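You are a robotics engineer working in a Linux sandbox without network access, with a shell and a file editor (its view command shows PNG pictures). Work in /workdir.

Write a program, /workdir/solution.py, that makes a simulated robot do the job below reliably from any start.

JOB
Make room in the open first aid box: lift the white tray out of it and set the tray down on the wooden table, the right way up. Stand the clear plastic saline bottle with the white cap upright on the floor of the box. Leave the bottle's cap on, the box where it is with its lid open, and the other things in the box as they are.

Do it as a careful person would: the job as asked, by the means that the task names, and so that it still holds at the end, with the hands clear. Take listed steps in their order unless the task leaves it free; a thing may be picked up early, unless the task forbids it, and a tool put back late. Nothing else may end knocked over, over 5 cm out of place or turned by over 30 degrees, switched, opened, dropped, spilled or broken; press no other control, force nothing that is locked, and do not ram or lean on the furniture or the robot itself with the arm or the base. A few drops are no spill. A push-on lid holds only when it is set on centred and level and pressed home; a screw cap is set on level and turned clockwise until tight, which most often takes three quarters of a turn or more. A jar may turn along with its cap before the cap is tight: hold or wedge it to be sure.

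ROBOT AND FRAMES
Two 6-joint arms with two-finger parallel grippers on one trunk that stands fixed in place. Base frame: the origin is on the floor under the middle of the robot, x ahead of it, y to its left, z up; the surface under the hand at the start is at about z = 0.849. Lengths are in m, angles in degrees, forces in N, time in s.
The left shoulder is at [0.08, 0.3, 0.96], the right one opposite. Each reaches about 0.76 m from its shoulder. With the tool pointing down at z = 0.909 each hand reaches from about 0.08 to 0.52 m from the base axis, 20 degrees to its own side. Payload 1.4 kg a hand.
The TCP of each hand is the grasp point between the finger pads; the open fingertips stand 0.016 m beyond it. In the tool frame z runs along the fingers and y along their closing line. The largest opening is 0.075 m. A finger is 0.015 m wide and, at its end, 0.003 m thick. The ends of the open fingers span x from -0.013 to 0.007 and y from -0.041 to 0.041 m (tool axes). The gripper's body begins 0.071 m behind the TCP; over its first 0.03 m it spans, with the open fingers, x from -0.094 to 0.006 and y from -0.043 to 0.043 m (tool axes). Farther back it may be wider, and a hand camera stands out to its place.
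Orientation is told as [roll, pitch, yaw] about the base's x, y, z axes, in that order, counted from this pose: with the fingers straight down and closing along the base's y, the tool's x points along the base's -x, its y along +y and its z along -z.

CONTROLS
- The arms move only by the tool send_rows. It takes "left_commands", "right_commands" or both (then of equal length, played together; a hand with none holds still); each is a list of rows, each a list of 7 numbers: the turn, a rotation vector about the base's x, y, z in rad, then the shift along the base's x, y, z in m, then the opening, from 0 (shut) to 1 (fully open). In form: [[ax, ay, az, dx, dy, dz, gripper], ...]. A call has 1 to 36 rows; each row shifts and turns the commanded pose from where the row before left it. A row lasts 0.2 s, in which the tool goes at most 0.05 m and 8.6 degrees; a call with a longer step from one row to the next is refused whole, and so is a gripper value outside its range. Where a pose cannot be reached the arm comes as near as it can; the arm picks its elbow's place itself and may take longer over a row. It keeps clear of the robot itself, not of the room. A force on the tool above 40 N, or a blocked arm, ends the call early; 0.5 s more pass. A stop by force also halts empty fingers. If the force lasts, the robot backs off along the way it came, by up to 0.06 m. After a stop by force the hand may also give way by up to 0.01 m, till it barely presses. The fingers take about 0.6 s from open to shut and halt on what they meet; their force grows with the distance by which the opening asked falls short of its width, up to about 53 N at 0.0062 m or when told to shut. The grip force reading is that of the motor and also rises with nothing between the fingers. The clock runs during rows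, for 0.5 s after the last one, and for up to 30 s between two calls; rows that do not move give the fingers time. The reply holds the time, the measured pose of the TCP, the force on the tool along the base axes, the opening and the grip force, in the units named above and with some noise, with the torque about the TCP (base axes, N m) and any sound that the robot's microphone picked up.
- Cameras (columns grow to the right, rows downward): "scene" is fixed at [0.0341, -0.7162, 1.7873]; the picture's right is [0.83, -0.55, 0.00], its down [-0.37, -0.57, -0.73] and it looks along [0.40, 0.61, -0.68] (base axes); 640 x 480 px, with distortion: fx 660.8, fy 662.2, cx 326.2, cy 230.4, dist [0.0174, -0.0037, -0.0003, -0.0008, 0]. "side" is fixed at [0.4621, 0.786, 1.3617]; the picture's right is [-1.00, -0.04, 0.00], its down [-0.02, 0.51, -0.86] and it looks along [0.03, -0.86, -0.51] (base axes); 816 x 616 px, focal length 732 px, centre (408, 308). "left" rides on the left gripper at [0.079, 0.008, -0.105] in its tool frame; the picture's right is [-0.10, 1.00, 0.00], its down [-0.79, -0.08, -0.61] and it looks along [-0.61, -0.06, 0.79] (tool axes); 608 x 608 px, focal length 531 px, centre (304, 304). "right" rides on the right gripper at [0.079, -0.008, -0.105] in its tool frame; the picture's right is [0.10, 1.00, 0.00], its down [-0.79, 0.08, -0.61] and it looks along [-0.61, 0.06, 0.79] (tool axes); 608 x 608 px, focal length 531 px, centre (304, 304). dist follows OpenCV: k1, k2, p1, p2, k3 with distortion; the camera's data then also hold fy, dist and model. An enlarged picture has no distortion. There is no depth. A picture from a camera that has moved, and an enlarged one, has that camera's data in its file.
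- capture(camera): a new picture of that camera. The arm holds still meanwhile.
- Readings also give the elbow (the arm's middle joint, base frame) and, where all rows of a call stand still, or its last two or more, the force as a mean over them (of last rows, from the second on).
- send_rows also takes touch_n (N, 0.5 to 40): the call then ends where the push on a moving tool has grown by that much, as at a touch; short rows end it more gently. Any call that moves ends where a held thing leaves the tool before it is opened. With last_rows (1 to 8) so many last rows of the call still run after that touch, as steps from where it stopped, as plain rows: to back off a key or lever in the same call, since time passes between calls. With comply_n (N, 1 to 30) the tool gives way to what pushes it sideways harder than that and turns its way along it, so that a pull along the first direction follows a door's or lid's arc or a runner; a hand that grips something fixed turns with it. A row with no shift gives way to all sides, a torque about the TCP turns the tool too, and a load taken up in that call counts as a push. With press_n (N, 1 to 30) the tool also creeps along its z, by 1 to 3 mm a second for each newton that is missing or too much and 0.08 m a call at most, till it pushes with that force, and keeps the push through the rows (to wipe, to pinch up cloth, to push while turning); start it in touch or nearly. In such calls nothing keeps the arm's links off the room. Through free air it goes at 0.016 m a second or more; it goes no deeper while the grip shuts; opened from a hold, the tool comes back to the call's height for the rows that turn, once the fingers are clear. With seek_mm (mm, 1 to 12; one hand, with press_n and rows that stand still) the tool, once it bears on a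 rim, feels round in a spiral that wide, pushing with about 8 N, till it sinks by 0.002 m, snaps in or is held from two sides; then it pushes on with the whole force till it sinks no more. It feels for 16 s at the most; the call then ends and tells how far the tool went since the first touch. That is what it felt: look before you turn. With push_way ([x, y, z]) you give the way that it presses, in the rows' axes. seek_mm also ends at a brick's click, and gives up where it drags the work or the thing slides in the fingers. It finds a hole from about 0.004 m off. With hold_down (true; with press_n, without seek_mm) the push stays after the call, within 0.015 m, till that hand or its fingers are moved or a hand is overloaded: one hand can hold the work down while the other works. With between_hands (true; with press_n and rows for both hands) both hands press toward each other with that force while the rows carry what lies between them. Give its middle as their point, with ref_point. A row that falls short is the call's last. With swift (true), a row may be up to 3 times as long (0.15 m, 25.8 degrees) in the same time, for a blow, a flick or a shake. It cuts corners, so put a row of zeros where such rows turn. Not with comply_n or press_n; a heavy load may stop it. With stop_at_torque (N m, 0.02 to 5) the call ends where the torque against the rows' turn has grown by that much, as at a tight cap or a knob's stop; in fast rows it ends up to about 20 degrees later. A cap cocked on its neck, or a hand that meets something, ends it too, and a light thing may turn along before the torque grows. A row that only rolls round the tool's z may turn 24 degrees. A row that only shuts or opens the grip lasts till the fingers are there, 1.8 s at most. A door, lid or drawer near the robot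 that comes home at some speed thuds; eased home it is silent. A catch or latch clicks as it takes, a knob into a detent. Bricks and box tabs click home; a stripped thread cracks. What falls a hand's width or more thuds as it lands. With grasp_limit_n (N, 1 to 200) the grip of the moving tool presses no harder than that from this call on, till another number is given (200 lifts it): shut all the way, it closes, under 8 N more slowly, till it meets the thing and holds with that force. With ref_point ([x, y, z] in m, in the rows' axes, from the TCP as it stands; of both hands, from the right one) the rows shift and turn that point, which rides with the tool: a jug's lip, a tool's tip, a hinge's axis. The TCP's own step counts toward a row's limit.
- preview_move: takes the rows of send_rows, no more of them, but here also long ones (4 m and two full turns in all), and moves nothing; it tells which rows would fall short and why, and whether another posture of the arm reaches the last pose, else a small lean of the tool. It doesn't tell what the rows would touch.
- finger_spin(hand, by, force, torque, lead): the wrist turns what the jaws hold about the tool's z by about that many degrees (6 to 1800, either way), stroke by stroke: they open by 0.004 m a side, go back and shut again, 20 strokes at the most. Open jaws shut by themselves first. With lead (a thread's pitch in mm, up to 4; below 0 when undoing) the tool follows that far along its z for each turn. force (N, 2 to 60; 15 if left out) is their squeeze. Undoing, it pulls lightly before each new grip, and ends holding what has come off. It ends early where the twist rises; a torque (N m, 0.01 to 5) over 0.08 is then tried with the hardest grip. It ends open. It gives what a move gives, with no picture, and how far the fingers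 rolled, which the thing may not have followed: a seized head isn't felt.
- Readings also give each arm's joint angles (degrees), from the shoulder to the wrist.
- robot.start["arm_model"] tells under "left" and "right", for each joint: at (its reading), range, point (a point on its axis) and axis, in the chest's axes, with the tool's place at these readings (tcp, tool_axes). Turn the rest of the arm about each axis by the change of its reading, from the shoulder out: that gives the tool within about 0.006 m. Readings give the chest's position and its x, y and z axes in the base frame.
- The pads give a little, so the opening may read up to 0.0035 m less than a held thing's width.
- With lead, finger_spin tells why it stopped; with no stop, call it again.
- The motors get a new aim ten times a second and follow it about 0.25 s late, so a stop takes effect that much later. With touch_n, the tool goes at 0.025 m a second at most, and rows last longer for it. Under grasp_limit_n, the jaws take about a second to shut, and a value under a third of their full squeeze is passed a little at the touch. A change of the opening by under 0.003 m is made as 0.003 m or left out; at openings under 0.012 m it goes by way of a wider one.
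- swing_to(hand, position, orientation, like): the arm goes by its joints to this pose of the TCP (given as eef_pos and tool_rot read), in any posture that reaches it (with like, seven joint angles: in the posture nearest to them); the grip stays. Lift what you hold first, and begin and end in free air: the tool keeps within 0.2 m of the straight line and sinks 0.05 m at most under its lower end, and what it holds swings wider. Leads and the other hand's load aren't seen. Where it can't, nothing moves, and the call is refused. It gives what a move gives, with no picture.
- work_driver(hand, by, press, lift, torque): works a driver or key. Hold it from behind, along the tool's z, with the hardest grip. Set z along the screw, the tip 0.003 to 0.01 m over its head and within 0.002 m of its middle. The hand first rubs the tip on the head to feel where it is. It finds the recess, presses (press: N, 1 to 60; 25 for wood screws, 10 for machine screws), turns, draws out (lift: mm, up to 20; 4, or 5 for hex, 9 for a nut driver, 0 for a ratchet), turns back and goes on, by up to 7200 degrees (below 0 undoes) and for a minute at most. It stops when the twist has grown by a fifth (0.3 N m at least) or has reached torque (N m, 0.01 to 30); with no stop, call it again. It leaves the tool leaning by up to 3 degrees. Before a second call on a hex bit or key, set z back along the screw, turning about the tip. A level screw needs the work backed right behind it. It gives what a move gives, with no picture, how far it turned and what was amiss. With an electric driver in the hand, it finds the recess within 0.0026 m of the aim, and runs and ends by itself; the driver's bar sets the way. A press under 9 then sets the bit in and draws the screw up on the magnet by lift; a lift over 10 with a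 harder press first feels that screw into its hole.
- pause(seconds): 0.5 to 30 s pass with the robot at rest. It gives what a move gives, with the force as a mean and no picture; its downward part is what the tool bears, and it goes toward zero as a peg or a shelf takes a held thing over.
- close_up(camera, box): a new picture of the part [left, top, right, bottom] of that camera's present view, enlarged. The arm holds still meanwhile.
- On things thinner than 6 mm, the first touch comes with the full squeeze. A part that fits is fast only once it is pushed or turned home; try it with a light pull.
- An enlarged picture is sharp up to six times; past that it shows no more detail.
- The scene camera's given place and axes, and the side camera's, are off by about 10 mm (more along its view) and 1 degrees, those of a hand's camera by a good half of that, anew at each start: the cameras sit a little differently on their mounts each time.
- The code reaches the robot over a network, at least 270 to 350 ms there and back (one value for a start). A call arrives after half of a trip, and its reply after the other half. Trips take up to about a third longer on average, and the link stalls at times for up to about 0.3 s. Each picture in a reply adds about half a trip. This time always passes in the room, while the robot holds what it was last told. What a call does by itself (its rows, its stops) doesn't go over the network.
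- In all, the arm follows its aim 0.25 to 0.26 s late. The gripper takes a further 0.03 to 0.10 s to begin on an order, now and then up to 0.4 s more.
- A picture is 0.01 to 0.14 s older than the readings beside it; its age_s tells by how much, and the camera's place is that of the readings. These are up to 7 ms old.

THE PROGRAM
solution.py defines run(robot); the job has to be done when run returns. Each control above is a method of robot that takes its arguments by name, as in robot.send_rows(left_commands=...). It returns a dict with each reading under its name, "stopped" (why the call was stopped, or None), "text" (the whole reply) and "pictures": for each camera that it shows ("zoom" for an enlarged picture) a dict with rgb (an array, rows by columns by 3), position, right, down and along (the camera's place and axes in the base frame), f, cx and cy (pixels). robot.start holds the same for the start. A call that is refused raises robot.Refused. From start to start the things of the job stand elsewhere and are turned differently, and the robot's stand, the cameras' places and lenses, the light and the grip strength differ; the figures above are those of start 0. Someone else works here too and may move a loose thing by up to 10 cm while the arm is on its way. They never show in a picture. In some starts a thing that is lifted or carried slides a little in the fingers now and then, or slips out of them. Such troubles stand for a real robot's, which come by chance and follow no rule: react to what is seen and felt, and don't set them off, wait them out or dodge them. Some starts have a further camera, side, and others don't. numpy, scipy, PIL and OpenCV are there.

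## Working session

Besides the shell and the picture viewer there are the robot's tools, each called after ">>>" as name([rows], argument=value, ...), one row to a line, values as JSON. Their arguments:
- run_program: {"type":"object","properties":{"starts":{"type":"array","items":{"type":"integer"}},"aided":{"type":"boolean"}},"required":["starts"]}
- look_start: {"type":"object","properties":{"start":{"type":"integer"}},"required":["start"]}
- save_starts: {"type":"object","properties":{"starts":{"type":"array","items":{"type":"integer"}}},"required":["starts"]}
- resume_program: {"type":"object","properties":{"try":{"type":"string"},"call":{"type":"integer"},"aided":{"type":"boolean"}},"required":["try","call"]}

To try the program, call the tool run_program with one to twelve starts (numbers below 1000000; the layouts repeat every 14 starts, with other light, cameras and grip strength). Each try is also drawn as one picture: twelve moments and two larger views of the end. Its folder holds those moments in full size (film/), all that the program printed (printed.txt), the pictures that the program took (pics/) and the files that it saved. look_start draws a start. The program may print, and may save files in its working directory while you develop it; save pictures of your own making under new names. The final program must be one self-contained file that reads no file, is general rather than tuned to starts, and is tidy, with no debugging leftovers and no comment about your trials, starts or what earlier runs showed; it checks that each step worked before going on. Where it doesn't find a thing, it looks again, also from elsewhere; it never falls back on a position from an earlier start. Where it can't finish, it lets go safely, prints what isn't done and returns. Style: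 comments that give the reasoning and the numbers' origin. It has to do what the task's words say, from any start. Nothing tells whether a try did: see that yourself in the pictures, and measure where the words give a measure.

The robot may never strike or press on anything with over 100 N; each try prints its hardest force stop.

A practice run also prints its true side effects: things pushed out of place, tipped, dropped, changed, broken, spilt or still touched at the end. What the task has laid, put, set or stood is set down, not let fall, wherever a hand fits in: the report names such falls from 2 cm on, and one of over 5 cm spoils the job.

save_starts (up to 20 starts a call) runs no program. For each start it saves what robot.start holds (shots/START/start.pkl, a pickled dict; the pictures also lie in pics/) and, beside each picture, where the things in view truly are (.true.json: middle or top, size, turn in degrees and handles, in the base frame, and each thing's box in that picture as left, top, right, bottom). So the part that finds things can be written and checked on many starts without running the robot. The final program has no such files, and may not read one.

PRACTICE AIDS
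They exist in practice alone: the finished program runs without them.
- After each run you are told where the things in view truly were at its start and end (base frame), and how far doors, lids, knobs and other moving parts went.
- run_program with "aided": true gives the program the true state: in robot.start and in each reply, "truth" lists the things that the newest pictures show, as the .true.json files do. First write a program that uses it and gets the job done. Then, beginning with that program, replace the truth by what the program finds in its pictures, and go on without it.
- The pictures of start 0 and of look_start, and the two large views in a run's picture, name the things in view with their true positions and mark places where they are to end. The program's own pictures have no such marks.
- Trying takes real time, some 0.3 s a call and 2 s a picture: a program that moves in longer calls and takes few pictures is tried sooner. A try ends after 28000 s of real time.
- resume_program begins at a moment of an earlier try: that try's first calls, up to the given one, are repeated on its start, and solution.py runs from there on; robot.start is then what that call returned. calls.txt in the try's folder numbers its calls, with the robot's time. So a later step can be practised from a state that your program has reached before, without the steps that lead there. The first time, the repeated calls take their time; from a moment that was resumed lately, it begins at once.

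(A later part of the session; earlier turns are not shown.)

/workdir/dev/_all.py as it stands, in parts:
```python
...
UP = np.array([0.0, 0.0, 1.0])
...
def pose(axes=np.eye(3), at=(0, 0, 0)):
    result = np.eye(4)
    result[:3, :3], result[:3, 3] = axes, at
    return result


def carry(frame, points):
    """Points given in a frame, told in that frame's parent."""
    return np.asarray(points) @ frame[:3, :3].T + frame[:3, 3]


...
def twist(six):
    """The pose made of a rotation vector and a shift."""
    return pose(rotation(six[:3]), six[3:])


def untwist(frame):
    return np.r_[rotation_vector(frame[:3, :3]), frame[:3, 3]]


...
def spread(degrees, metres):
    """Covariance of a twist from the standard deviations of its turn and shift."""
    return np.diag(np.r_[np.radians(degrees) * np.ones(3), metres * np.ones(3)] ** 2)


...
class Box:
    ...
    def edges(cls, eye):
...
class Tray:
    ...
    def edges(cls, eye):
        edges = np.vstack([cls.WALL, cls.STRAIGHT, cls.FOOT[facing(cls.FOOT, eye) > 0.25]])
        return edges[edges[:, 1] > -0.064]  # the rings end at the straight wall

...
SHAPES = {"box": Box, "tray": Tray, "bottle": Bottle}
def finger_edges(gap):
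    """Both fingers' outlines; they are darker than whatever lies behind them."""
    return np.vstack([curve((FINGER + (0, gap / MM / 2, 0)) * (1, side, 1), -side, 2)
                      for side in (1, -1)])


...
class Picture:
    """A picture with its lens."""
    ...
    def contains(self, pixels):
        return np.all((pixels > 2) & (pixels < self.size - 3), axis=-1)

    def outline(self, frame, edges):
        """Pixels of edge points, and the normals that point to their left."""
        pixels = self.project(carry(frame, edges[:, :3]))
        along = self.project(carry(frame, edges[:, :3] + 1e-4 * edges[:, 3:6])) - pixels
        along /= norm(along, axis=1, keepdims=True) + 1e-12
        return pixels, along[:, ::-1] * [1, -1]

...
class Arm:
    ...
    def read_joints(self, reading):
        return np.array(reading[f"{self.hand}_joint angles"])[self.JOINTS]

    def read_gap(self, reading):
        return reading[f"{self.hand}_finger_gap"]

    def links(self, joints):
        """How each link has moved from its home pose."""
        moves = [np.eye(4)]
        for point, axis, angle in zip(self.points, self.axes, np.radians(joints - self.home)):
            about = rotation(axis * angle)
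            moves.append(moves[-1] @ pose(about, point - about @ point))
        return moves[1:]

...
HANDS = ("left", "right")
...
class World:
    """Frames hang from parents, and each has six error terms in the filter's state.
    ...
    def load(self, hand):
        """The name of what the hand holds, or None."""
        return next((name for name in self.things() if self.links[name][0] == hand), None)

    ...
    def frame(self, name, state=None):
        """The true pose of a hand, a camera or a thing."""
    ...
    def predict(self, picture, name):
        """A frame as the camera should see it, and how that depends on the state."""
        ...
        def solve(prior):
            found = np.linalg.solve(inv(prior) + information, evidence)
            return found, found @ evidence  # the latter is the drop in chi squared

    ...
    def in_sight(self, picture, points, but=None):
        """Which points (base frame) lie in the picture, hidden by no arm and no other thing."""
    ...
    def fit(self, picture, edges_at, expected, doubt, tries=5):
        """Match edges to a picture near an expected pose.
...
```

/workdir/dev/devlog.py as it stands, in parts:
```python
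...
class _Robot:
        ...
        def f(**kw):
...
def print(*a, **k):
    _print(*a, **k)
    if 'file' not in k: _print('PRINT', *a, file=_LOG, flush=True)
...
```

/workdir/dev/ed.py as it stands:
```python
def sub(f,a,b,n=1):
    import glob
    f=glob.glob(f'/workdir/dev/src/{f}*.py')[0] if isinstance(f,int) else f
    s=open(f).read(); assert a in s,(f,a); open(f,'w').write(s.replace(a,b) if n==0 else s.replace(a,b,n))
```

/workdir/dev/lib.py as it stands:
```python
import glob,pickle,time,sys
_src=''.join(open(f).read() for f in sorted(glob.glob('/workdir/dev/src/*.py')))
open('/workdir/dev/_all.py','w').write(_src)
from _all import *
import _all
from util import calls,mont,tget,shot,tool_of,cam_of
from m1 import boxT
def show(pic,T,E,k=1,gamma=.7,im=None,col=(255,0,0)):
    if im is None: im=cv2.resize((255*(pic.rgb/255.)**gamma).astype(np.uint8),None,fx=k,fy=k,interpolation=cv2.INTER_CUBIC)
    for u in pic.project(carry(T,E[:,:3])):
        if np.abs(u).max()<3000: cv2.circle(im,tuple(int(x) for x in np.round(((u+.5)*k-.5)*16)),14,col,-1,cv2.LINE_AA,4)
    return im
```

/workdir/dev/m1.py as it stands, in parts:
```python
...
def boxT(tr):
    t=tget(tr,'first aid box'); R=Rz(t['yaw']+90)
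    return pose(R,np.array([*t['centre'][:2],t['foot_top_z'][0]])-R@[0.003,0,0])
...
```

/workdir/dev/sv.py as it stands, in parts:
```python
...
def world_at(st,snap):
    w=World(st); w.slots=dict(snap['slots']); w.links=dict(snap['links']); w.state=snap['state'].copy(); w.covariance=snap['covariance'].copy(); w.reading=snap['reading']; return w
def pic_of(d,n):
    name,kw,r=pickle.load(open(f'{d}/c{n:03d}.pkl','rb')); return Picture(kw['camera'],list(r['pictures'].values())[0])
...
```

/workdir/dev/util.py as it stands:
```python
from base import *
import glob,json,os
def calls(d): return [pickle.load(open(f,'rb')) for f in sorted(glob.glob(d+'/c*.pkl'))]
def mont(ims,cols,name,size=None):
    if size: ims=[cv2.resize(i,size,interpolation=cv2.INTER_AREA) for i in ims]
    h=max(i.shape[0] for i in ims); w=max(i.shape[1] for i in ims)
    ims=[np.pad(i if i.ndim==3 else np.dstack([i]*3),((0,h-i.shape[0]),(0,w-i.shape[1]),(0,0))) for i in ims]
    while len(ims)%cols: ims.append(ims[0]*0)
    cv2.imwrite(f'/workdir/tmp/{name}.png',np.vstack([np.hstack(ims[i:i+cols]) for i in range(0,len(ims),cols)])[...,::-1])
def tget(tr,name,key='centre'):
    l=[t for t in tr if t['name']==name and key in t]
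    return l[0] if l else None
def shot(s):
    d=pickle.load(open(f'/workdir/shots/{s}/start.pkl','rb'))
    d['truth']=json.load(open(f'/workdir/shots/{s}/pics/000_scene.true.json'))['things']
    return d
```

```bash
cd /workdir/dev; ls /workdir/tmp/ds_*; export OMP_NUM_THREADS=1 OPENBLAS_NUM_THREADS=1; cat > ba.py <<'E'
from lib import *
from scipy.optimize import least_squares
np.set_printoptions(precision=1,suppress=True,linewidth=220)
def fitrun(r,terms,verbose=False,truth=True):
    st,D=pickle.load(open(f'/workdir/tmp/ds_{r}.pkl','rb')); w=World(st); arms=w.arms
    B=boxT(st['truth'])
    # segments: one pose per (name,parent,link)
    segs={}
    for m in D:
        k=(m['name'],m['parent'],m['link'].tobytes()) if m['name']!='box' else 'box'; m['k']=k
        ev,V=np.linalg.eigh(m['H']); ev=np.maximum(ev,1e-6); m['x']=V@((V.T@m['g'])/ev*(ev>50))
        C=V@np.diag(1/ev)@V.T+spread(.15,.0005); m['L']=np.linalg.cholesky(inv(C)+1e-6*np.eye(6)).T
        m['Q']={h:arms[h].read_joints(m['reading']) for h in HANDS}
        if k not in segs:
            cam=m['cam']; Tc=(arms[cam].tool(m['Q'][cam]) if cam in HANDS else np.eye(4))@w.links[cam+' camera'][1]; W=Tc@m['E']
            segs[k]=B if k=='box' else inv(arms[m['parent']].tool(m['Q'][m['parent']]))@W if m['parent'] in HANDS else W
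    P={}
    for k in segs: P[k]=np.r_[[.3]*3,[.1]*3]
    if truth: P['box']=np.r_[[.002]*3,[.001]*3]
    else: P['box']=np.r_[.002,.002,.3,.1,.1,.012]
    for c in st['pictures']: P[c+' camera']=np.r_[[.0175]*3,.008,.008,.016]/(2 if c in HANDS else 1)
    for h in HANDS:
        P[h+'off']=np.array(terms['off'])
        if 'tool' in terms: P[h+'tool']=np.array(terms['tool'])
        if 'sag' in terms: P[h+'sag']=np.array(terms['sag'])
        if 'gain' in terms: P[h+'gain']=np.array(terms['gain'])
        if 'base' in terms: P[h+'base']=np.array(terms['base'])
        if 'lash' in terms: P[h+'lash']=np.array(terms['lash'])
    keys=list(P); sig=np.concatenate([P[k] for k in keys]); ix=np.cumsum([0]+[len(P[k]) for k in keys])
    def lever(a,q,X):
        L=a.links(q); return np.array([(L[k][:3,:3]@a.axes[k])@np.cross(X-carry(L[k],a.points[k]),-UP) for k in range(6)])
    for m in D:
        m['lev']={};m['dir']={}
        for h in HANDS:
            T=arms[h].tool(m['Q'][h]); m['lev'][h]=lever(arms[h],m['Q'][h],carry(T,(-.04,0,-.15)))+{None:0,'tray':.04,'bottle':.15}[m['load'][h]]*lever(arms[h],m['Q'][h],T[:3,3])
            s=np.zeros(6)
            for x in np.diff(m['hist'][h],axis=0): s=np.clip(s+x/.5,-1,1)
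            m['dir'][h]=s
    fing=[]
    for h in HANDS:
        pic=Picture(h,st['pictures'][h]); e=finger_edges(arms[h].read_gap(st)); E,_=w.predict(pic,h); f=w.fit(pic,lambda F:e[pic.contains(pic.outline(F,e)[0])],E,spread(1,.006))
        H=f[1]+inv(spread(20,.1)); fing.append((h,E,np.linalg.solve(H,f[2]),np.linalg.cholesky(inv(inv(H)+spread(.15,.0005))).T))
    def res(x,det=False):
        X={k:(x*sig)[ix[i]:ix[i+1]] for i,k in enumerate(keys)}; out=[]
        TW={k:twist(v) for k,v in X.items() if len(v)==6}
        def tool(m,h):
            q=m['Q'][h]+X[h+'off']
            if 'sag' in terms: q=q+X[h+'sag']*m['lev'][h]
            if 'gain' in terms: q=q+X[h+'gain']*(m['Q'][h]-[0,0,100,50,90,0])/100
            if 'lash' in terms: q=q+X[h+'lash']*m['dir'][h]
            T=arms[h].tool(q)
            if 'tool' in terms: T=T@TW[h+'tool']
            if 'base' in terms: T=pose(at=arms[h].base)@TW[h+'base']@pose(at=-arms[h].base)@T
            return T
        for m in D:
            c=m['cam']; Tc=(tool(m,c) if c in HANDS else np.eye(4))@w.links[c+' camera'][1]@TW[c+' camera']
            W=segs[m['k']]@TW[m['k']]
            if m['parent'] in HANDS: W=tool(m,m['parent'])@W
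            Z=inv(Tc@m['E'])@W
            out.append(m['L']@(np.r_[cv2.Rodrigues(Z[:3,:3])[0].ravel(),Z[:3,3]]-m['x']))
        if det: return X,out
        for h,E,xx,L in fing: out.append(L@(untwist(inv(w.links[h+' camera'][1]@TW[h+' camera']@E))-xx))
        return np.r_[np.concatenate(out),x]
    s=least_squares(res,np.zeros(len(sig)),loss='soft_l1',f_scale=3,max_nfev=7,x_scale='jac' if 0 else 1.0) if 0 else None
    x=np.zeros(len(sig))
    for it in range(4):
        r0=res(x); J=np.array([(res(x+1e-4*e)-r0)/1e-4 for e in np.eye(len(x))]).T if it<2 else J
        dx=0*x
        for _ in range(5):
            wt=1/np.sqrt(1+((r0+J@dx)/3)**2); wt[-len(x):]=1; dx=-np.linalg.solve((J.T*wt)@J,(J.T*wt)@r0)
        x=x+dx
    X,out=res(x,True); chi=np.array([o@o for o in out])
    print(r,'n',len(D),'chi med %.1f mean %.1f prior %.0f'%(np.median(chi),np.minimum(chi,50).mean(),x@x),'box',X['box'][3:]*1e3)
    if verbose:
        for h in HANDS: print('    ',h,*[f"{t} {X[h+t] if t not in('tool','base') else np.r_[np.degrees(X[h+t][:3]),X[h+t][3:]*1e3]}" for t in terms],'cam',np.r_[np.degrees(X[h+' camera'][:3]),X[h+' camera'][3:]*1e3])
    if verbose>1: print('    worst',[(D[i]['i'],D[i]['cam'],D[i]['name'],round(chi[i])) for i in np.argsort(-chi)[:6]])
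if __name__=='__main__':
    T=eval(sys.argv[1])
    for r in sys.argv[3:] or ['006_start0','008_start1','008_start6','008_start7']: fitrun(r,T,int(sys.argv[2]))
E
(python3 ba.py "dict(off=[.5,.6,.6,2,2,2])" 2 > /tmp/a1 & python3 ba.py "dict(off=[.5,.6,.6,2,2,2],sag=[.01,3,3,10,10,10],lash=[.3,.3,.3,.5,.5,.5])" 2 >/tmp/a2; wait); cat /tmp/a1; echo; cat /tmp/a2
```

```text
/workdir/tmp/ds_006_start0.pkl
/workdir/tmp/ds_008_start1.pkl
/workdir/tmp/ds_008_start2.pkl
/workdir/tmp/ds_008_start3.pkl
/workdir/tmp/ds_008_start5.pkl
/workdir/tmp/ds_008_start6.pkl
/workdir/tmp/ds_008_start7.pkl
006_start0 n 73 chi med 8.5 mean 14.4 prior 120 box [-9.2  1.3  1. ]
     left off [-0.5  0.3  0.3  1.7 -0.7  0.5] cam [-0.6  0.3 -0.2  0.4 -4.1  2.2]
     right off [0. 0. 0. 0. 0. 0.] cam [-0.6 -0.3  0.  -2.8 -1.2  2.3]
    worst [(3, 'scene', 'tray', 183), (69, 'side', 'bottle', 143), (10, 'left', 'box', 126), (42, 'left', 'box', 82), (13, 'left', 'tray', 82), (17, 'left', 'tray', 69)]
008_start1 n 65 chi med 10.4 mean 18.9 prior 59 box [2.2 3.1 3.5]
     left off [-0.1  0.2 -1.   0.3  0.7  1.9] cam [-0.   0.1  0.1 -1.4  1.3  5. ]
     right off [-0.5  0.6  0.1 -0.6 -2.4 -2.1] cam [-0.  -0.1  0.2 -2.4  2.9 -6.1]
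    worst [(43, 'right', 'box', 1007), (11, 'right', 'box', 495), (68, 'scene', 'bottle', 244), (72, 'scene', 'bottle', 238), (31, 'left', 'tray', 202), (33, 'side', 'tray', 72)]
008_start6 n 65 chi med 12.4 mean 19.8 prior 52 box [-2.1 -0.6  1. ]
     left off [-1.7  0.3  0.1  0.7 -4.4 -0.1] cam [-0.8  0.   0.4  0.1  0.4 10.2]
     right off [ 0.3 -0.3 -0.4  0.8  0.6 -1.1] cam [  0.3  -0.3   0.4  -4.4  -6.9 -18.9]
    worst [(5, 'side', 'tray', 154), (10, 'left', 'box', 136), (64, 'scene', 'bottle', 133), (3, 'scene', 'tray', 112), (50, 'left', 'box', 110), (13, 'left', 'tray', 106)]
008_start7 n 42 chi med 14.5 mean 19.9 prior 95 box [-8.1 -0.2  1.7]
     left off [-0.3  0.4 -0.1  2.2 -0.4  2. ] cam [-0.3  0.2  0.3 -2.8  0.4 10.1]
     right off [ 0.1  0.8 -0.1  3.1  0.2  1.9] cam [ 0.  -0.5 -0.8  2.1 -1.6  6. ]
    worst [(34, 'left', 'box', 158), (5, 'side', 'tray', 152), (22, 'left', 'box', 118), (15, 'left', 'tray', 60), (24, 'scene', 'tray', 50), (42, 'left', 'box', 47)]

006_start0 n 73 chi med 7.5 mean 13.5 prior 106 box [-7.9  1.   0.9]
     left off [-0.6  0.4 -0.3  1.7 -0.8  0.5] sag [ 0.   0.   0.9  3.1 22.1  1.2] lash [-0.2 -0.  -0.  -0.1 -0.   0.1] cam [-0.7  0.3 -0.2  0.7 -4.7  3.4]
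     right off [0. 0. 0. 0. 0. 0.] sag [0. 0. 0. 0. 0. 0.] lash [0. 0. 0. 0. 0. 0.] cam [-0.6 -0.3  0.  -2.8 -1.2  2.3]
    worst [(3, 'scene', 'tray', 178), (69, 'side', 'bottle', 148), (42, 'left', 'box', 109), (13, 'left', 'tray', 79), (17, 'left', 'tray', 66), (10, 'left', 'box', 52)]
008_start1 n 65 chi med 11.1 mean 17.9 prior 90 box [3.7 3.8 4. ]
     left off [-0.2 -0.  -0.8  0.4  0.5  1.6] sag [ 0.   1.2 -3.4  8.2 -1.8 -0.2] lash [ 0.  -0.  -0.1 -0.3  0.4 -0.2] cam [-0.3  0.2  0.1 -1.6  1.1  5.4]
     right off [-0.7  1.7  1.1 -0.5 -2.9 -2.2] sag [ 0.  -1.4 -5.3  2.8  9.5  0.7] lash [-0.   0.  -0.  -0.1  0.  -0.4] cam [-0.1 -0.3  0.2 -1.8  1.9 -7.2]
    worst [(43, 'right', 'box', 624), (11, 'right', 'box', 411), (68, 'scene', 'bottle', 245), (72, 'scene', 'bottle', 222), (31, 'left', 'tray', 204), (62, 'right', 'box', 106)]
008_start6 n 65 chi med 10.3 mean 17.6 prior 54 box [-0.4 -1.4  0.3]
     left off [-1.5 -0.2  0.3  0.2 -4.3  0. ] sag [  0.    2.   -2.2  11.2 -24.8   0. ] lash [-0.3 -0.1 -0.1 -0.1 -0.2  0. ] cam [-0.9 -0.2  0.3  1.   0.2 11.1]
     right off [ 0.1 -0.  -0.2  0.8  0.5 -1.2] sag [ 0.  -0.3 -1.5  0.5 -0.1 -0. ] lash [ 0.  -0.   0.1  0.   0.   0.1] cam [  0.3  -0.3   0.4  -4.4  -6.9 -18.8]
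    worst [(64, 'scene', 'bottle', 137), (5, 'side', 'tray', 122), (13, 'left', 'tray', 121), (3, 'scene', 'tray', 112), (68, 'scene', 'bottle', 102), (50, 'left', 'box', 95)]
008_start7 n 42 chi med 12.6 mean 18.8 prior 90 box [-6.  -0.5  1.1]
     left off [-0.3  1.5 -1.   2.1 -0.6  2. ] sag [ 0.  -2.1  2.6 -3.7 -6.1  0.2] lash [-0.2 -0.1 -0.1 -0.   0.1 -0.1] cam [-0.3  0.3  0.3 -2.8  0.5 10.4]
     right off [-0.3  1.7 -0.6  3.1 -0.3  1.4] sag [ 0.  -0.1 -1.7  4.1 -1.7  0.1] lash [-0.  -0.1  0.6  0.6  0.5  0. ] cam [-0.2 -0.3 -0.8  1.4 -1.   7.1]
    worst [(5, 'side', 'tray', 144), (22, 'left', 'box', 105), (34, 'left', 'box', 97), (15, 'left', 'tray', 62), (24, 'scene', 'tray', 55), (42, 'left', 'box', 47)]
```

```bash
cd /workdir/dev; export OMP_NUM_THREADS=1 OPENBLAS_NUM_THREADS=1; (python3 ba.py "dict(off=[1,1,1,2,2,2],tool=[.03,.03,.03,.005,.005,.005])" 1 > /tmp/a1 & python3 ba.py "dict(off=[1,1,1,2,2,2],base=[.01,.01,.01,.01,.01,.01])" 1 >/tmp/a2; wait); cat /tmp/a1; echo; cat /tmp/a2; python3 sv.py 008_start1 11 43 62 31 50 33
```

```text
006_start0 n 73 chi med 5.9 mean 12.9 prior 25 box [-0.1  0.   0.1]
     left off [-0.3  0.5  1.   2.  -0.9  0.6] base [ 0.3 -1.7  0.1 13.   0.1 -8.2] cam [-0.6  0.3 -0.2  1.1 -3.8  2.7]
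     right off [0. 0. 0. 0. 0. 0.] base [0. 0. 0. 0. 0. 0.] cam [-0.6 -0.3  0.  -2.8 -1.2  2.3]
008_start1 n 65 chi med 10.2 mean 18.0 prior 44 box [0.2 0.4 0.2]
     left off [ 0.3  0.2 -0.1  0.3  0.4  2.3] base [ 0.  -1.3 -0.1  3.3  0.  -7.6] cam [ 0.   0.2  0.1 -1.7  2.1  4.9]
     right off [-0.7  0.5 -1.5 -0.6 -1.7 -3.1] base [  1.    1.1  -0.2 -12.2  -0.2 -14. ] cam [ 0.3  0.1  0.1 -2.3  3.1 -4.6]
008_start6 n 65 chi med 11.2 mean 19.6 prior 36 box [ 0.2 -0.2  0.1]
     left off [-1.2 -0.6  0.5  0.9 -4.6 -0. ] base [ 0.2  0.1  0.4  5.   1.2 -4.8] cam [-0.7  0.1  0.4 -0.1  0.7 10.3]
     right off [ 0.1 -0.2 -0.1  0.8  0.2 -1.1] base [ 0.  -0.1  0.   2.8  0.1  7.4] cam [  0.3  -0.4   0.3  -4.2  -6.8 -18.8]
008_start7 n 42 chi med 13.9 mean 19.1 prior 23 box [-0.2 -0.   0. ]
     left off [-0.4  0.2  0.6  2.5 -0.6  2.3] base [ 0.2 -0.7  0.1 11.6 -3.9 -2.9] cam [-0.5  0.1  0.2 -2.2  0.4  9.8]
     right off [-0.2  0.4 -0.1  3.8 -0.4  1.4] base [ 0.4 -0.1 -0.1 13.2  1.6 -4.5] cam [-0.1 -0.3 -0.8  1.3  0.1  6.3]Traceback (most recent call last):
  File "/workdir/dev/ba.py", line 3, in <module>
    np.set_printoptions(precision=1,suppress=True,linewidth=220)
    ^^
NameError: name 'np' is not defined
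```

View /workdir/tmp/a.png

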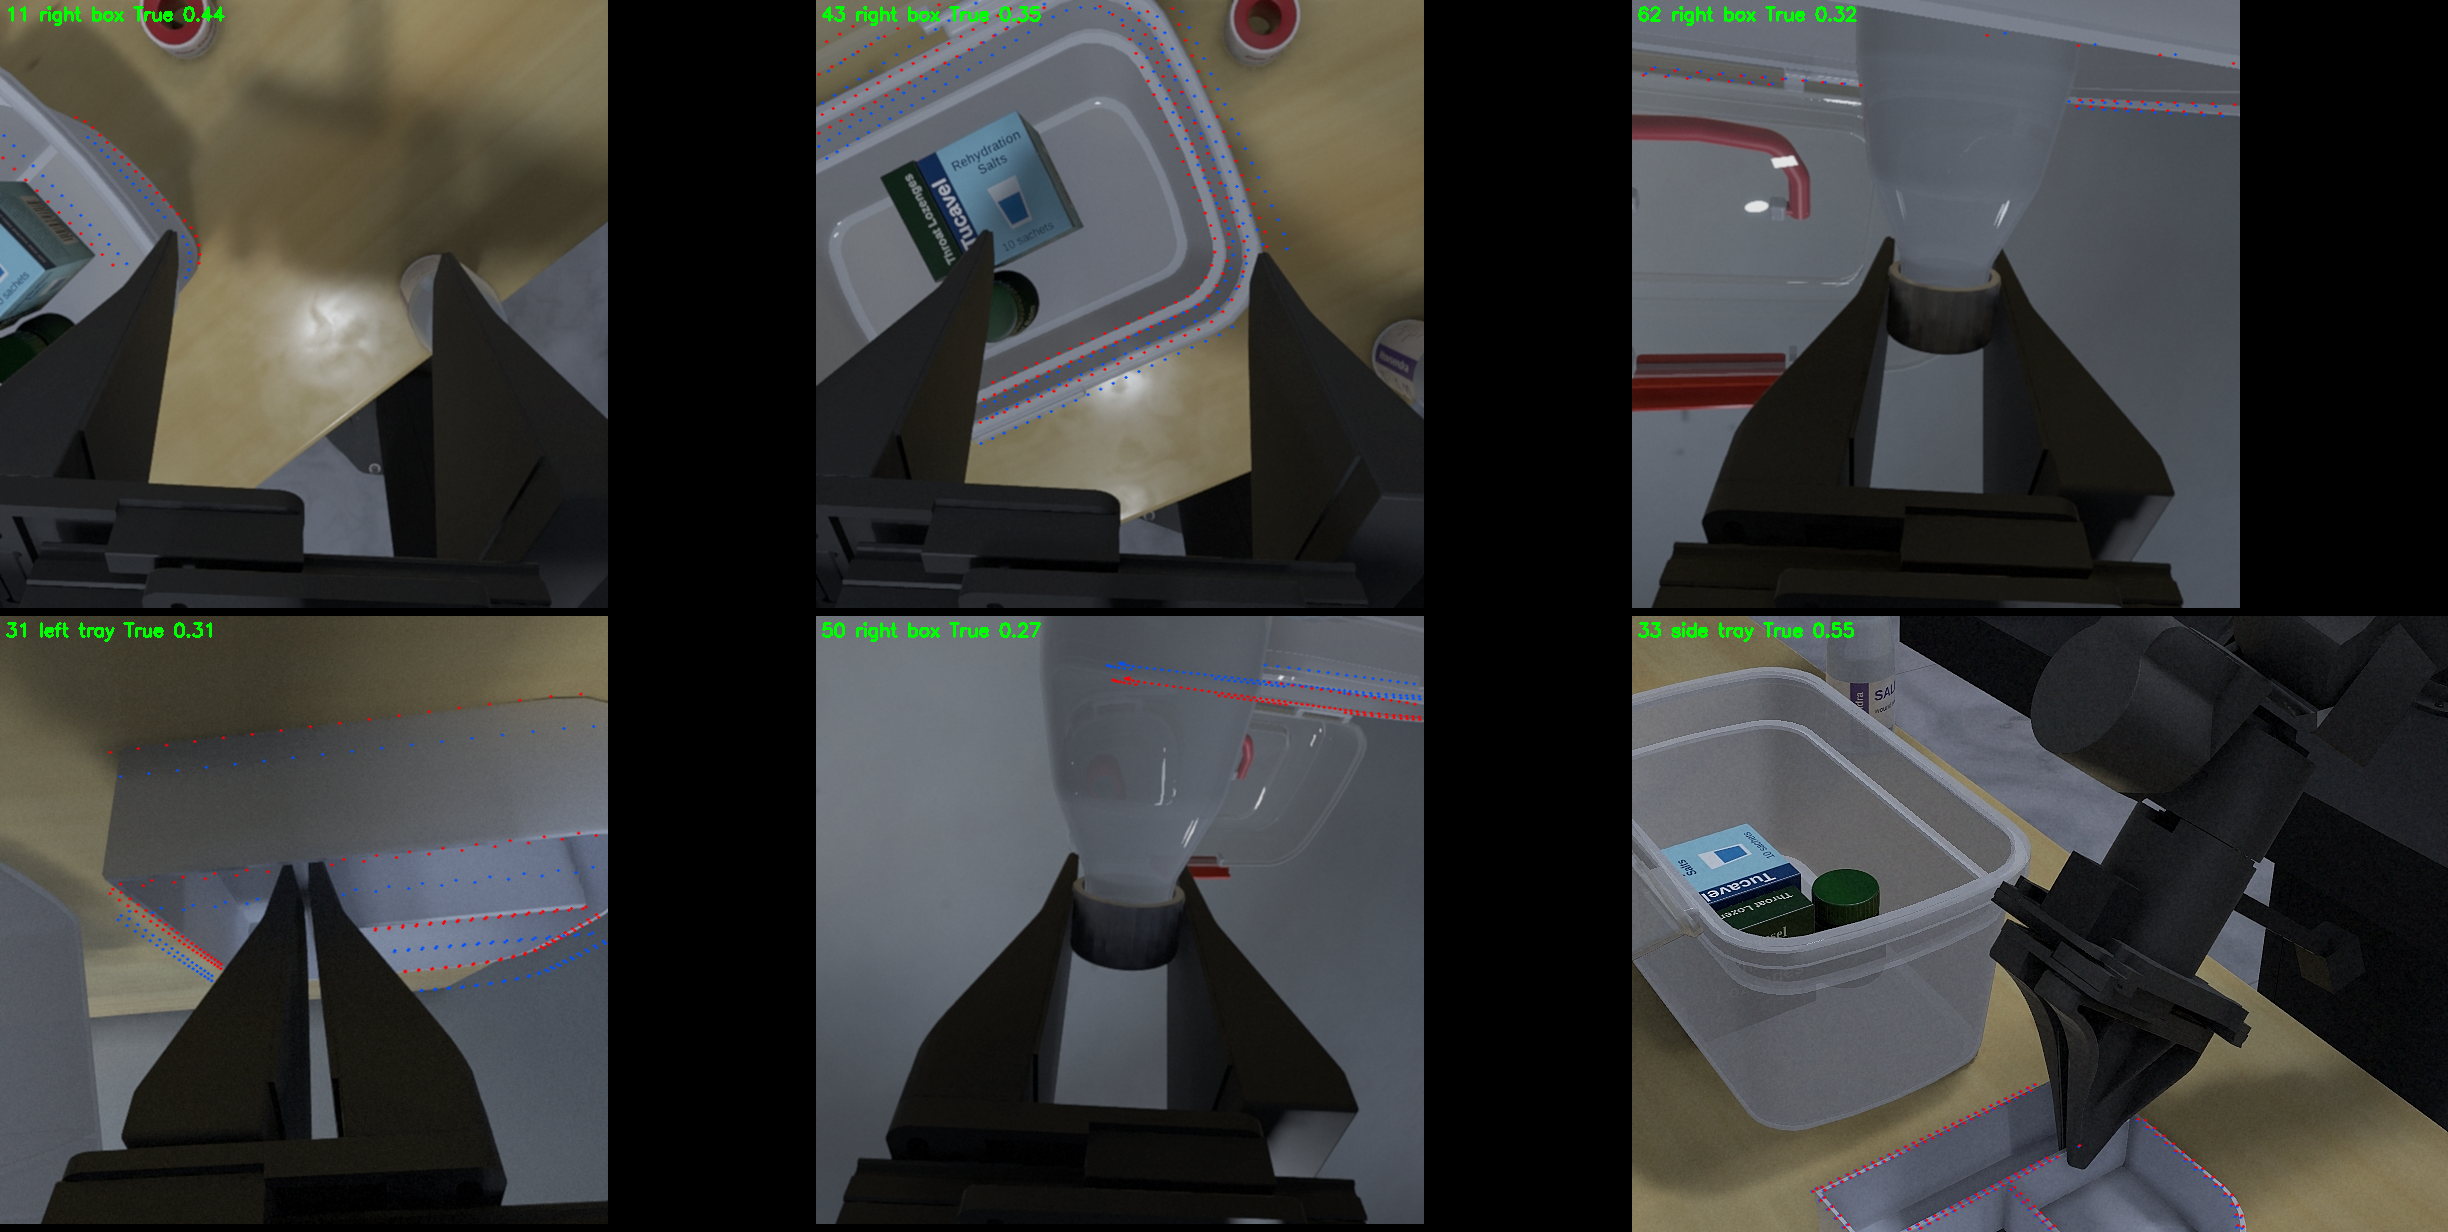

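```bash
cd /workdir/dev; export OMP_NUM_THREADS=1 OPENBLAS_NUM_THREADS=1; 
python3 - <<'E'
from ed import sub
sub('lib.py',"open('/workdir/dev/_all.py','w').write(_src)","import os\nif open('/workdir/dev/_all.py').read()!=_src: open(f'/tmp/_all{os.getpid()}','w').write(_src); os.system(f'cp /tmp/_all{os.getpid()} /workdir/dev/_all.{os.getpid()}; mv /workdir/dev/_all.{os.getpid()} /workdir/dev/_all.py')")
E
cat > fr3.py <<'E'
from lib import *
np.set_printoptions(precision=2,suppress=True,linewidth=200)
rows=pickle.load(open('fr.pkl','rb'))
def lever(a,q,P):
    L=a.links(q); return np.array([ (L[k][:3,:3]@a.axes[k])@np.cross(P-carry(L[k],a.points[k]),-UP) for k in range(6)])
for j in range(6):
    rev=[];same=[]
    for a,b,c in zip(rows,rows[1:],rows[2:]):
        if not(a[:2]==b[:2]==c[:2]) or b[5]!=c[5] or norm(c[2]-b[2])>15 or norm(b[2]-a[2])>25: continue
        d1,d2=b[2][j]-a[2][j],c[2][j]-b[2][j]
        if min(abs(d1),abs(d2))<.15: continue
        l=abs(lever(c[6],c[2],c[6].tool(c[2])[:3,3])[j])
        (rev if d1*d2<0 else same).append((l,(c[3][j]-b[3][j])*np.sign(d2)/2,abs(d2)))
    rev=np.array(sorted(rev));same=np.array(same)
    print(j,'rev',len(rev),rev[:,1].mean().round(2),rev[:,1].std().round(2),'same',len(same),(2*same[:,1]).mean().round(2),(2*same[:,1]).std().round(2))
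    if j in(1,2,3): print(rev.T)
E
python3 fr3.py; cat > vf.py <<'E'
from sv import *
for r in ['006_start0','008_start1','008_start6','008_start7']:
    d,S,st=load(r); o={}
    for i,(n,cam,name,ok,b,a,q) in enumerate(S):
        if ok is None or n is None: continue
        pic=pic_of(d,n); w=world_at(st,a); F=inv(w.frame(cam+' camera'))@w.frame(name); E=SHAPES[name].edges(inv(F)[:3,3]); f=w.in_sight(pic,carry(w.frame(name),E[:,:3]),name).mean()
        o.setdefault(('hand' if cam in HANDS else 'fixed',name),[]).append(f'{i}:{f:.2f}/{q:.2f}'.replace('0.','.'))
    for k in sorted(o): print(r,k,' '.join(o[k]))
E
python3 vf.py
```

```text
0 rev 13 0.07 0.1 same 8 -0.09 0.17
1 rev 7 0.54 0.28 same 45 -0.02 0.29
[[0.29 0.38 0.41 0.43 0.43 0.44 0.54]
 [0.   0.35 0.65 0.95 0.55 0.55 0.7 ]
 [1.4  0.2  0.4  1.8  0.3  0.9  0.6 ]]
2 rev 35 0.35 0.26 same 45 -0.08 0.37
[[ 0.29  0.3   0.33  0.34  0.34  0.34  0.34  0.35  0.35  0.36  0.36  0.38  0.39  0.39  0.39  0.39  0.39  0.39  0.39  0.41  0.41  0.41  0.41  0.41  0.41  0.42  0.42  0.42  0.44  0.44  0.44  0.44
   0.45  0.45  0.45]
 [ 0.55  0.45  0.45  0.15  0.55  0.6   0.2   0.55  0.6   0.05  0.15  0.7   0.55  0.2   0.3   0.7   0.65 -0.05  0.1   1.    0.35  0.3   0.05  0.4   0.3  -0.1  -0.05  0.25  0.45  0.45  0.3   0.75
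   0.15  0.25 -0.  ]
 [ 7.9   3.3   7.    0.5   1.    9.2   0.8   7.    7.6   0.5   1.3   6.7   0.3   0.7   2.2   5.7   0.2   0.4   0.3   0.5   8.2   1.1   1.8   0.5   1.2   1.9   0.4   1.2   4.4   2.4   0.3   6.4
   0.7   0.2   1.1 ]]
3 rev 35 0.27 0.22 same 60 -0.14 0.43
[[ 0.04  0.05  0.05  0.05  0.09  0.09  0.1   0.1   0.1   0.1   0.1   0.11  0.11  0.11  0.11  0.13  0.14  0.14  0.14  0.14  0.14  0.14  0.14  0.14  0.14  0.16  0.16  0.16  0.16  0.17  0.17  0.19
   0.19  0.2   0.22]
 [ 0.25  0.3   0.35  0.3   0.35  0.25  0.15  0.25  0.05  0.65 -0.1   0.55  0.15 -0.    0.15  0.7   0.35 -0.1   0.7  -0.1   0.25  0.65  0.35  0.25  0.45  0.25  0.25  0.05  0.2   0.25  0.05  0.65
   0.1   0.2   0.45]
 [ 4.2   3.2  10.2   0.5   1.    8.3   0.6   0.5   0.9   9.4   1.9   6.6   0.4   3.9   0.2   5.6   1.6   1.1   6.2   2.    0.4   0.3   0.3   0.3   0.5   6.7   0.4   0.3   0.2   1.4   1.6   1.5
   0.5   6.3   1.8 ]]
4 rev 25 0.09 0.11 same 22 -0.15 0.21
5 rev 15 0.15 0.07 same 12 -0.23 0.2
006_start0 ('fixed', 'bottle') 6:1.00/.56 7:1.00/.59 8:.73/.53 40:1.00/.59 41:.73/.54 52:.66/.52 53:.69/.53 56:.70/.56 57:.71/.41 60:.68/.51 61:.66/.45 64:.60/.53 65:.44/.51 68:.55/.50 69:.29/.44 72:.46/.50 73:.25/.47 80:.78/.52 81:.58/.52
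006_start0 ('fixed', 'box') 0:1.00/.48 1:1.00/.48 2:1.00/.41 36:1.00/.61 37:1.00/.55 76:.97/.61 77:1.00/.55
006_start0 ('fixed', 'tray') 3:.94/.41 4:.94/.42 5:.92/.47 20:.64/.42 21:.87/.32 24:.81/.48 25:.59/.45 28:.80/.47 29:.43/.50 32:.80/.50 33:.39/.48 38:1.00/.54 39:.79/.57 78:1.00/.54 79:1.00/.49
006_start0 ('hand', 'bottle') 45:.45/.48 47:.51/.47 49:.59/.56 51:.38/.57 55:.37/.56 59:.38/.49 63:.37/.46 67:.30/.42 71:.19/.55 75:.17/.44
006_start0 ('hand', 'box') 9:.54/.54 10:.18/.39 11:.13/.34 12:.27/.55 14:.24/.56 16:.22/.55 18:.20/.48 42:.56/.48 43:.38/.48 58:.14/.41 62:.34/.43 66:.41/.44 70:.41/.48 74:.25/.44
006_start0 ('hand', 'tray') 13:.87/.28 15:.80/.31 17:.60/.30 19:.59/.43 23:.59/.46 27:.60/.46 31:.60/.47 35:.89/.40
008_start1 ('fixed', 'bottle') 6:1.00/.41 7:1.00/.46 8:.87/.50 40:1.00/.47 41:.87/.50 52:.70/.44 53:.75/.45 56:.48/.50 57:.87/.43 60:.45/.57 61:.76/.53 64:.36/.55 65:.54/.55 68:.27/.43 69:.36/.48 72:.33/.52 73:.40/.50 80:.86/.53 81:.54/.59
008_start1 ('fixed', 'box') 0:1.00/.40 1:1.00/.47 2:1.00/.45 36:1.00/.58 37:1.00/.57 76:1.00/.59 77:1.00/.57
008_start1 ('fixed', 'tray') 3:.88/.44 4:.88/.45 5:.88/.54 20:.55/.45 21:.87/.42 24:.54/.45 25:.78/.44 28:.55/.44 29:.52/.54 32:.56/.43 33:.43/.55 38:1.00/.47 39:.55/.72 78:1.00/.47 79:.55/.71
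008_start1 ('hand', 'bottle') 45:.31/.07 47:.44/.18 49:.47/.48 51:.33/.46 55:.34/.46 59:.34/.48 63:.29/.48 75:.24/.20
008_start1 ('hand', 'box') 9:.52/.50 10:.16/.40 11:.08/.44 12:.34/.49 14:.29/.52 16:.19/.47 18:.15/.49 22:.19/.28 34:.12/.31 42:.43/.47 43:.44/.35 44:.46/.21 46:.47/.21 48:.50/.09 50:.43/.27 62:.19/.32 66:.22/.22 70:.22/.09
008_start1 ('hand', 'tray') 13:.79/.21 15:.71/.30 17:.55/.39 19:.47/.37 23:.48/.36 27:.46/.37 31:.51/.31 35:.78/.27
008_start6 ('fixed', 'bottle') 6:1.00/.52 7:1.00/.53 8:1.00/.55 48:1.00/.52 49:1.00/.52 60:.68/.46 61:.79/.57 64:.58/.46 65:.77/.52 68:.61/.47 69:.78/.45 72:.47/.46 73:.64/.46 76:.44/.45 77:.64/.45 84:.92/.43 85:.89/.45
008_start6 ('fixed', 'box') 0:1.00/.50 1:1.00/.45 2:1.00/.40 44:.99/.60 45:1.00/.53 80:.97/.59 81:.94/.54
008_start6 ('fixed', 'tray') 3:.94/.43 4:.94/.46 5:1.00/.57 20:.34/.38 21:.88/.46 25:.60/.47 29:.76/.42 33:.62/.54 36:.11/.60 37:.57/.54 40:.17/.47 41:.54/.48 46:.97/.52 47:.60/.48 82:1.00/.53 83:.97/.55
008_start6 ('hand', 'bottle') 53:.33/.49 55:.39/.55 57:.51/.57 59:.31/.48 63:.31/.37 67:.32/.49 79:.13/.49
008_start6 ('hand', 'box') 9:.47/.40 10:.19/.39 11:.20/.41 12:.22/.47 14:.20/.54 16:.15/.56 50:.46/.47 51:.39/.56 66:.23/.48 70:.32/.18 74:.30/.15
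008_start6 ('hand', 'tray') 13:.71/.23 15:.71/.28 17:.55/.34 19:.48/.39 23:.47/.49 27:.47/.50 31:.47/.46 35:.46/.48 39:.47/.48 43:.70/.48
008_start7 ('fixed', 'bottle') 6:1.00/.56 7:1.00/.62 8:1.00/.63 40:1.00/.62 41:1.00/.63 52:.71/.07 53:.77/.12
008_start7 ('fixed', 'box') 0:.99/.50 1:.99/.42 2:1.00/.50 36:.99/.57 37:1.00/.57
008_start7 ('fixed', 'tray') 3:.92/.46 4:.92/.50 5:.94/.58 20:.80/.46 21:.87/.44 24:.62/.47 25:.33/.55 28:.51/.48 32:.44/.50 38:.67/.66 39:.11/.08
008_start7 ('hand', 'bottle') 45:.27/.51 47:.40/.61 49:.54/.52 51:.32/.14
008_start7 ('hand', 'box') 9:.26/.47 10:.18/.40 11:.12/.44 12:.21/.51 14:.21/.57 16:.17/.58 22:.13/.36 34:.17/.38 42:.41/.47 43:.44/.51 48:.18/.26
008_start7 ('hand', 'tray') 13:.66/.30 15:.69/.29 17:.57/.43 19:.49/.38 23:.49/.49 27:.49/.48 31:.49/.46 35:.70/.46
```

```bash
cd /workdir/dev; export OMP_NUM_THREADS=1 OPENBLAS_NUM_THREADS=1; python3 sv.py 008_start1 13 15 35 45; cp ../tmp/a.png ../tmp/b.png; python3 sv.py 008_start7 9 10 11 13 42 43
```

```text
(no output)
```

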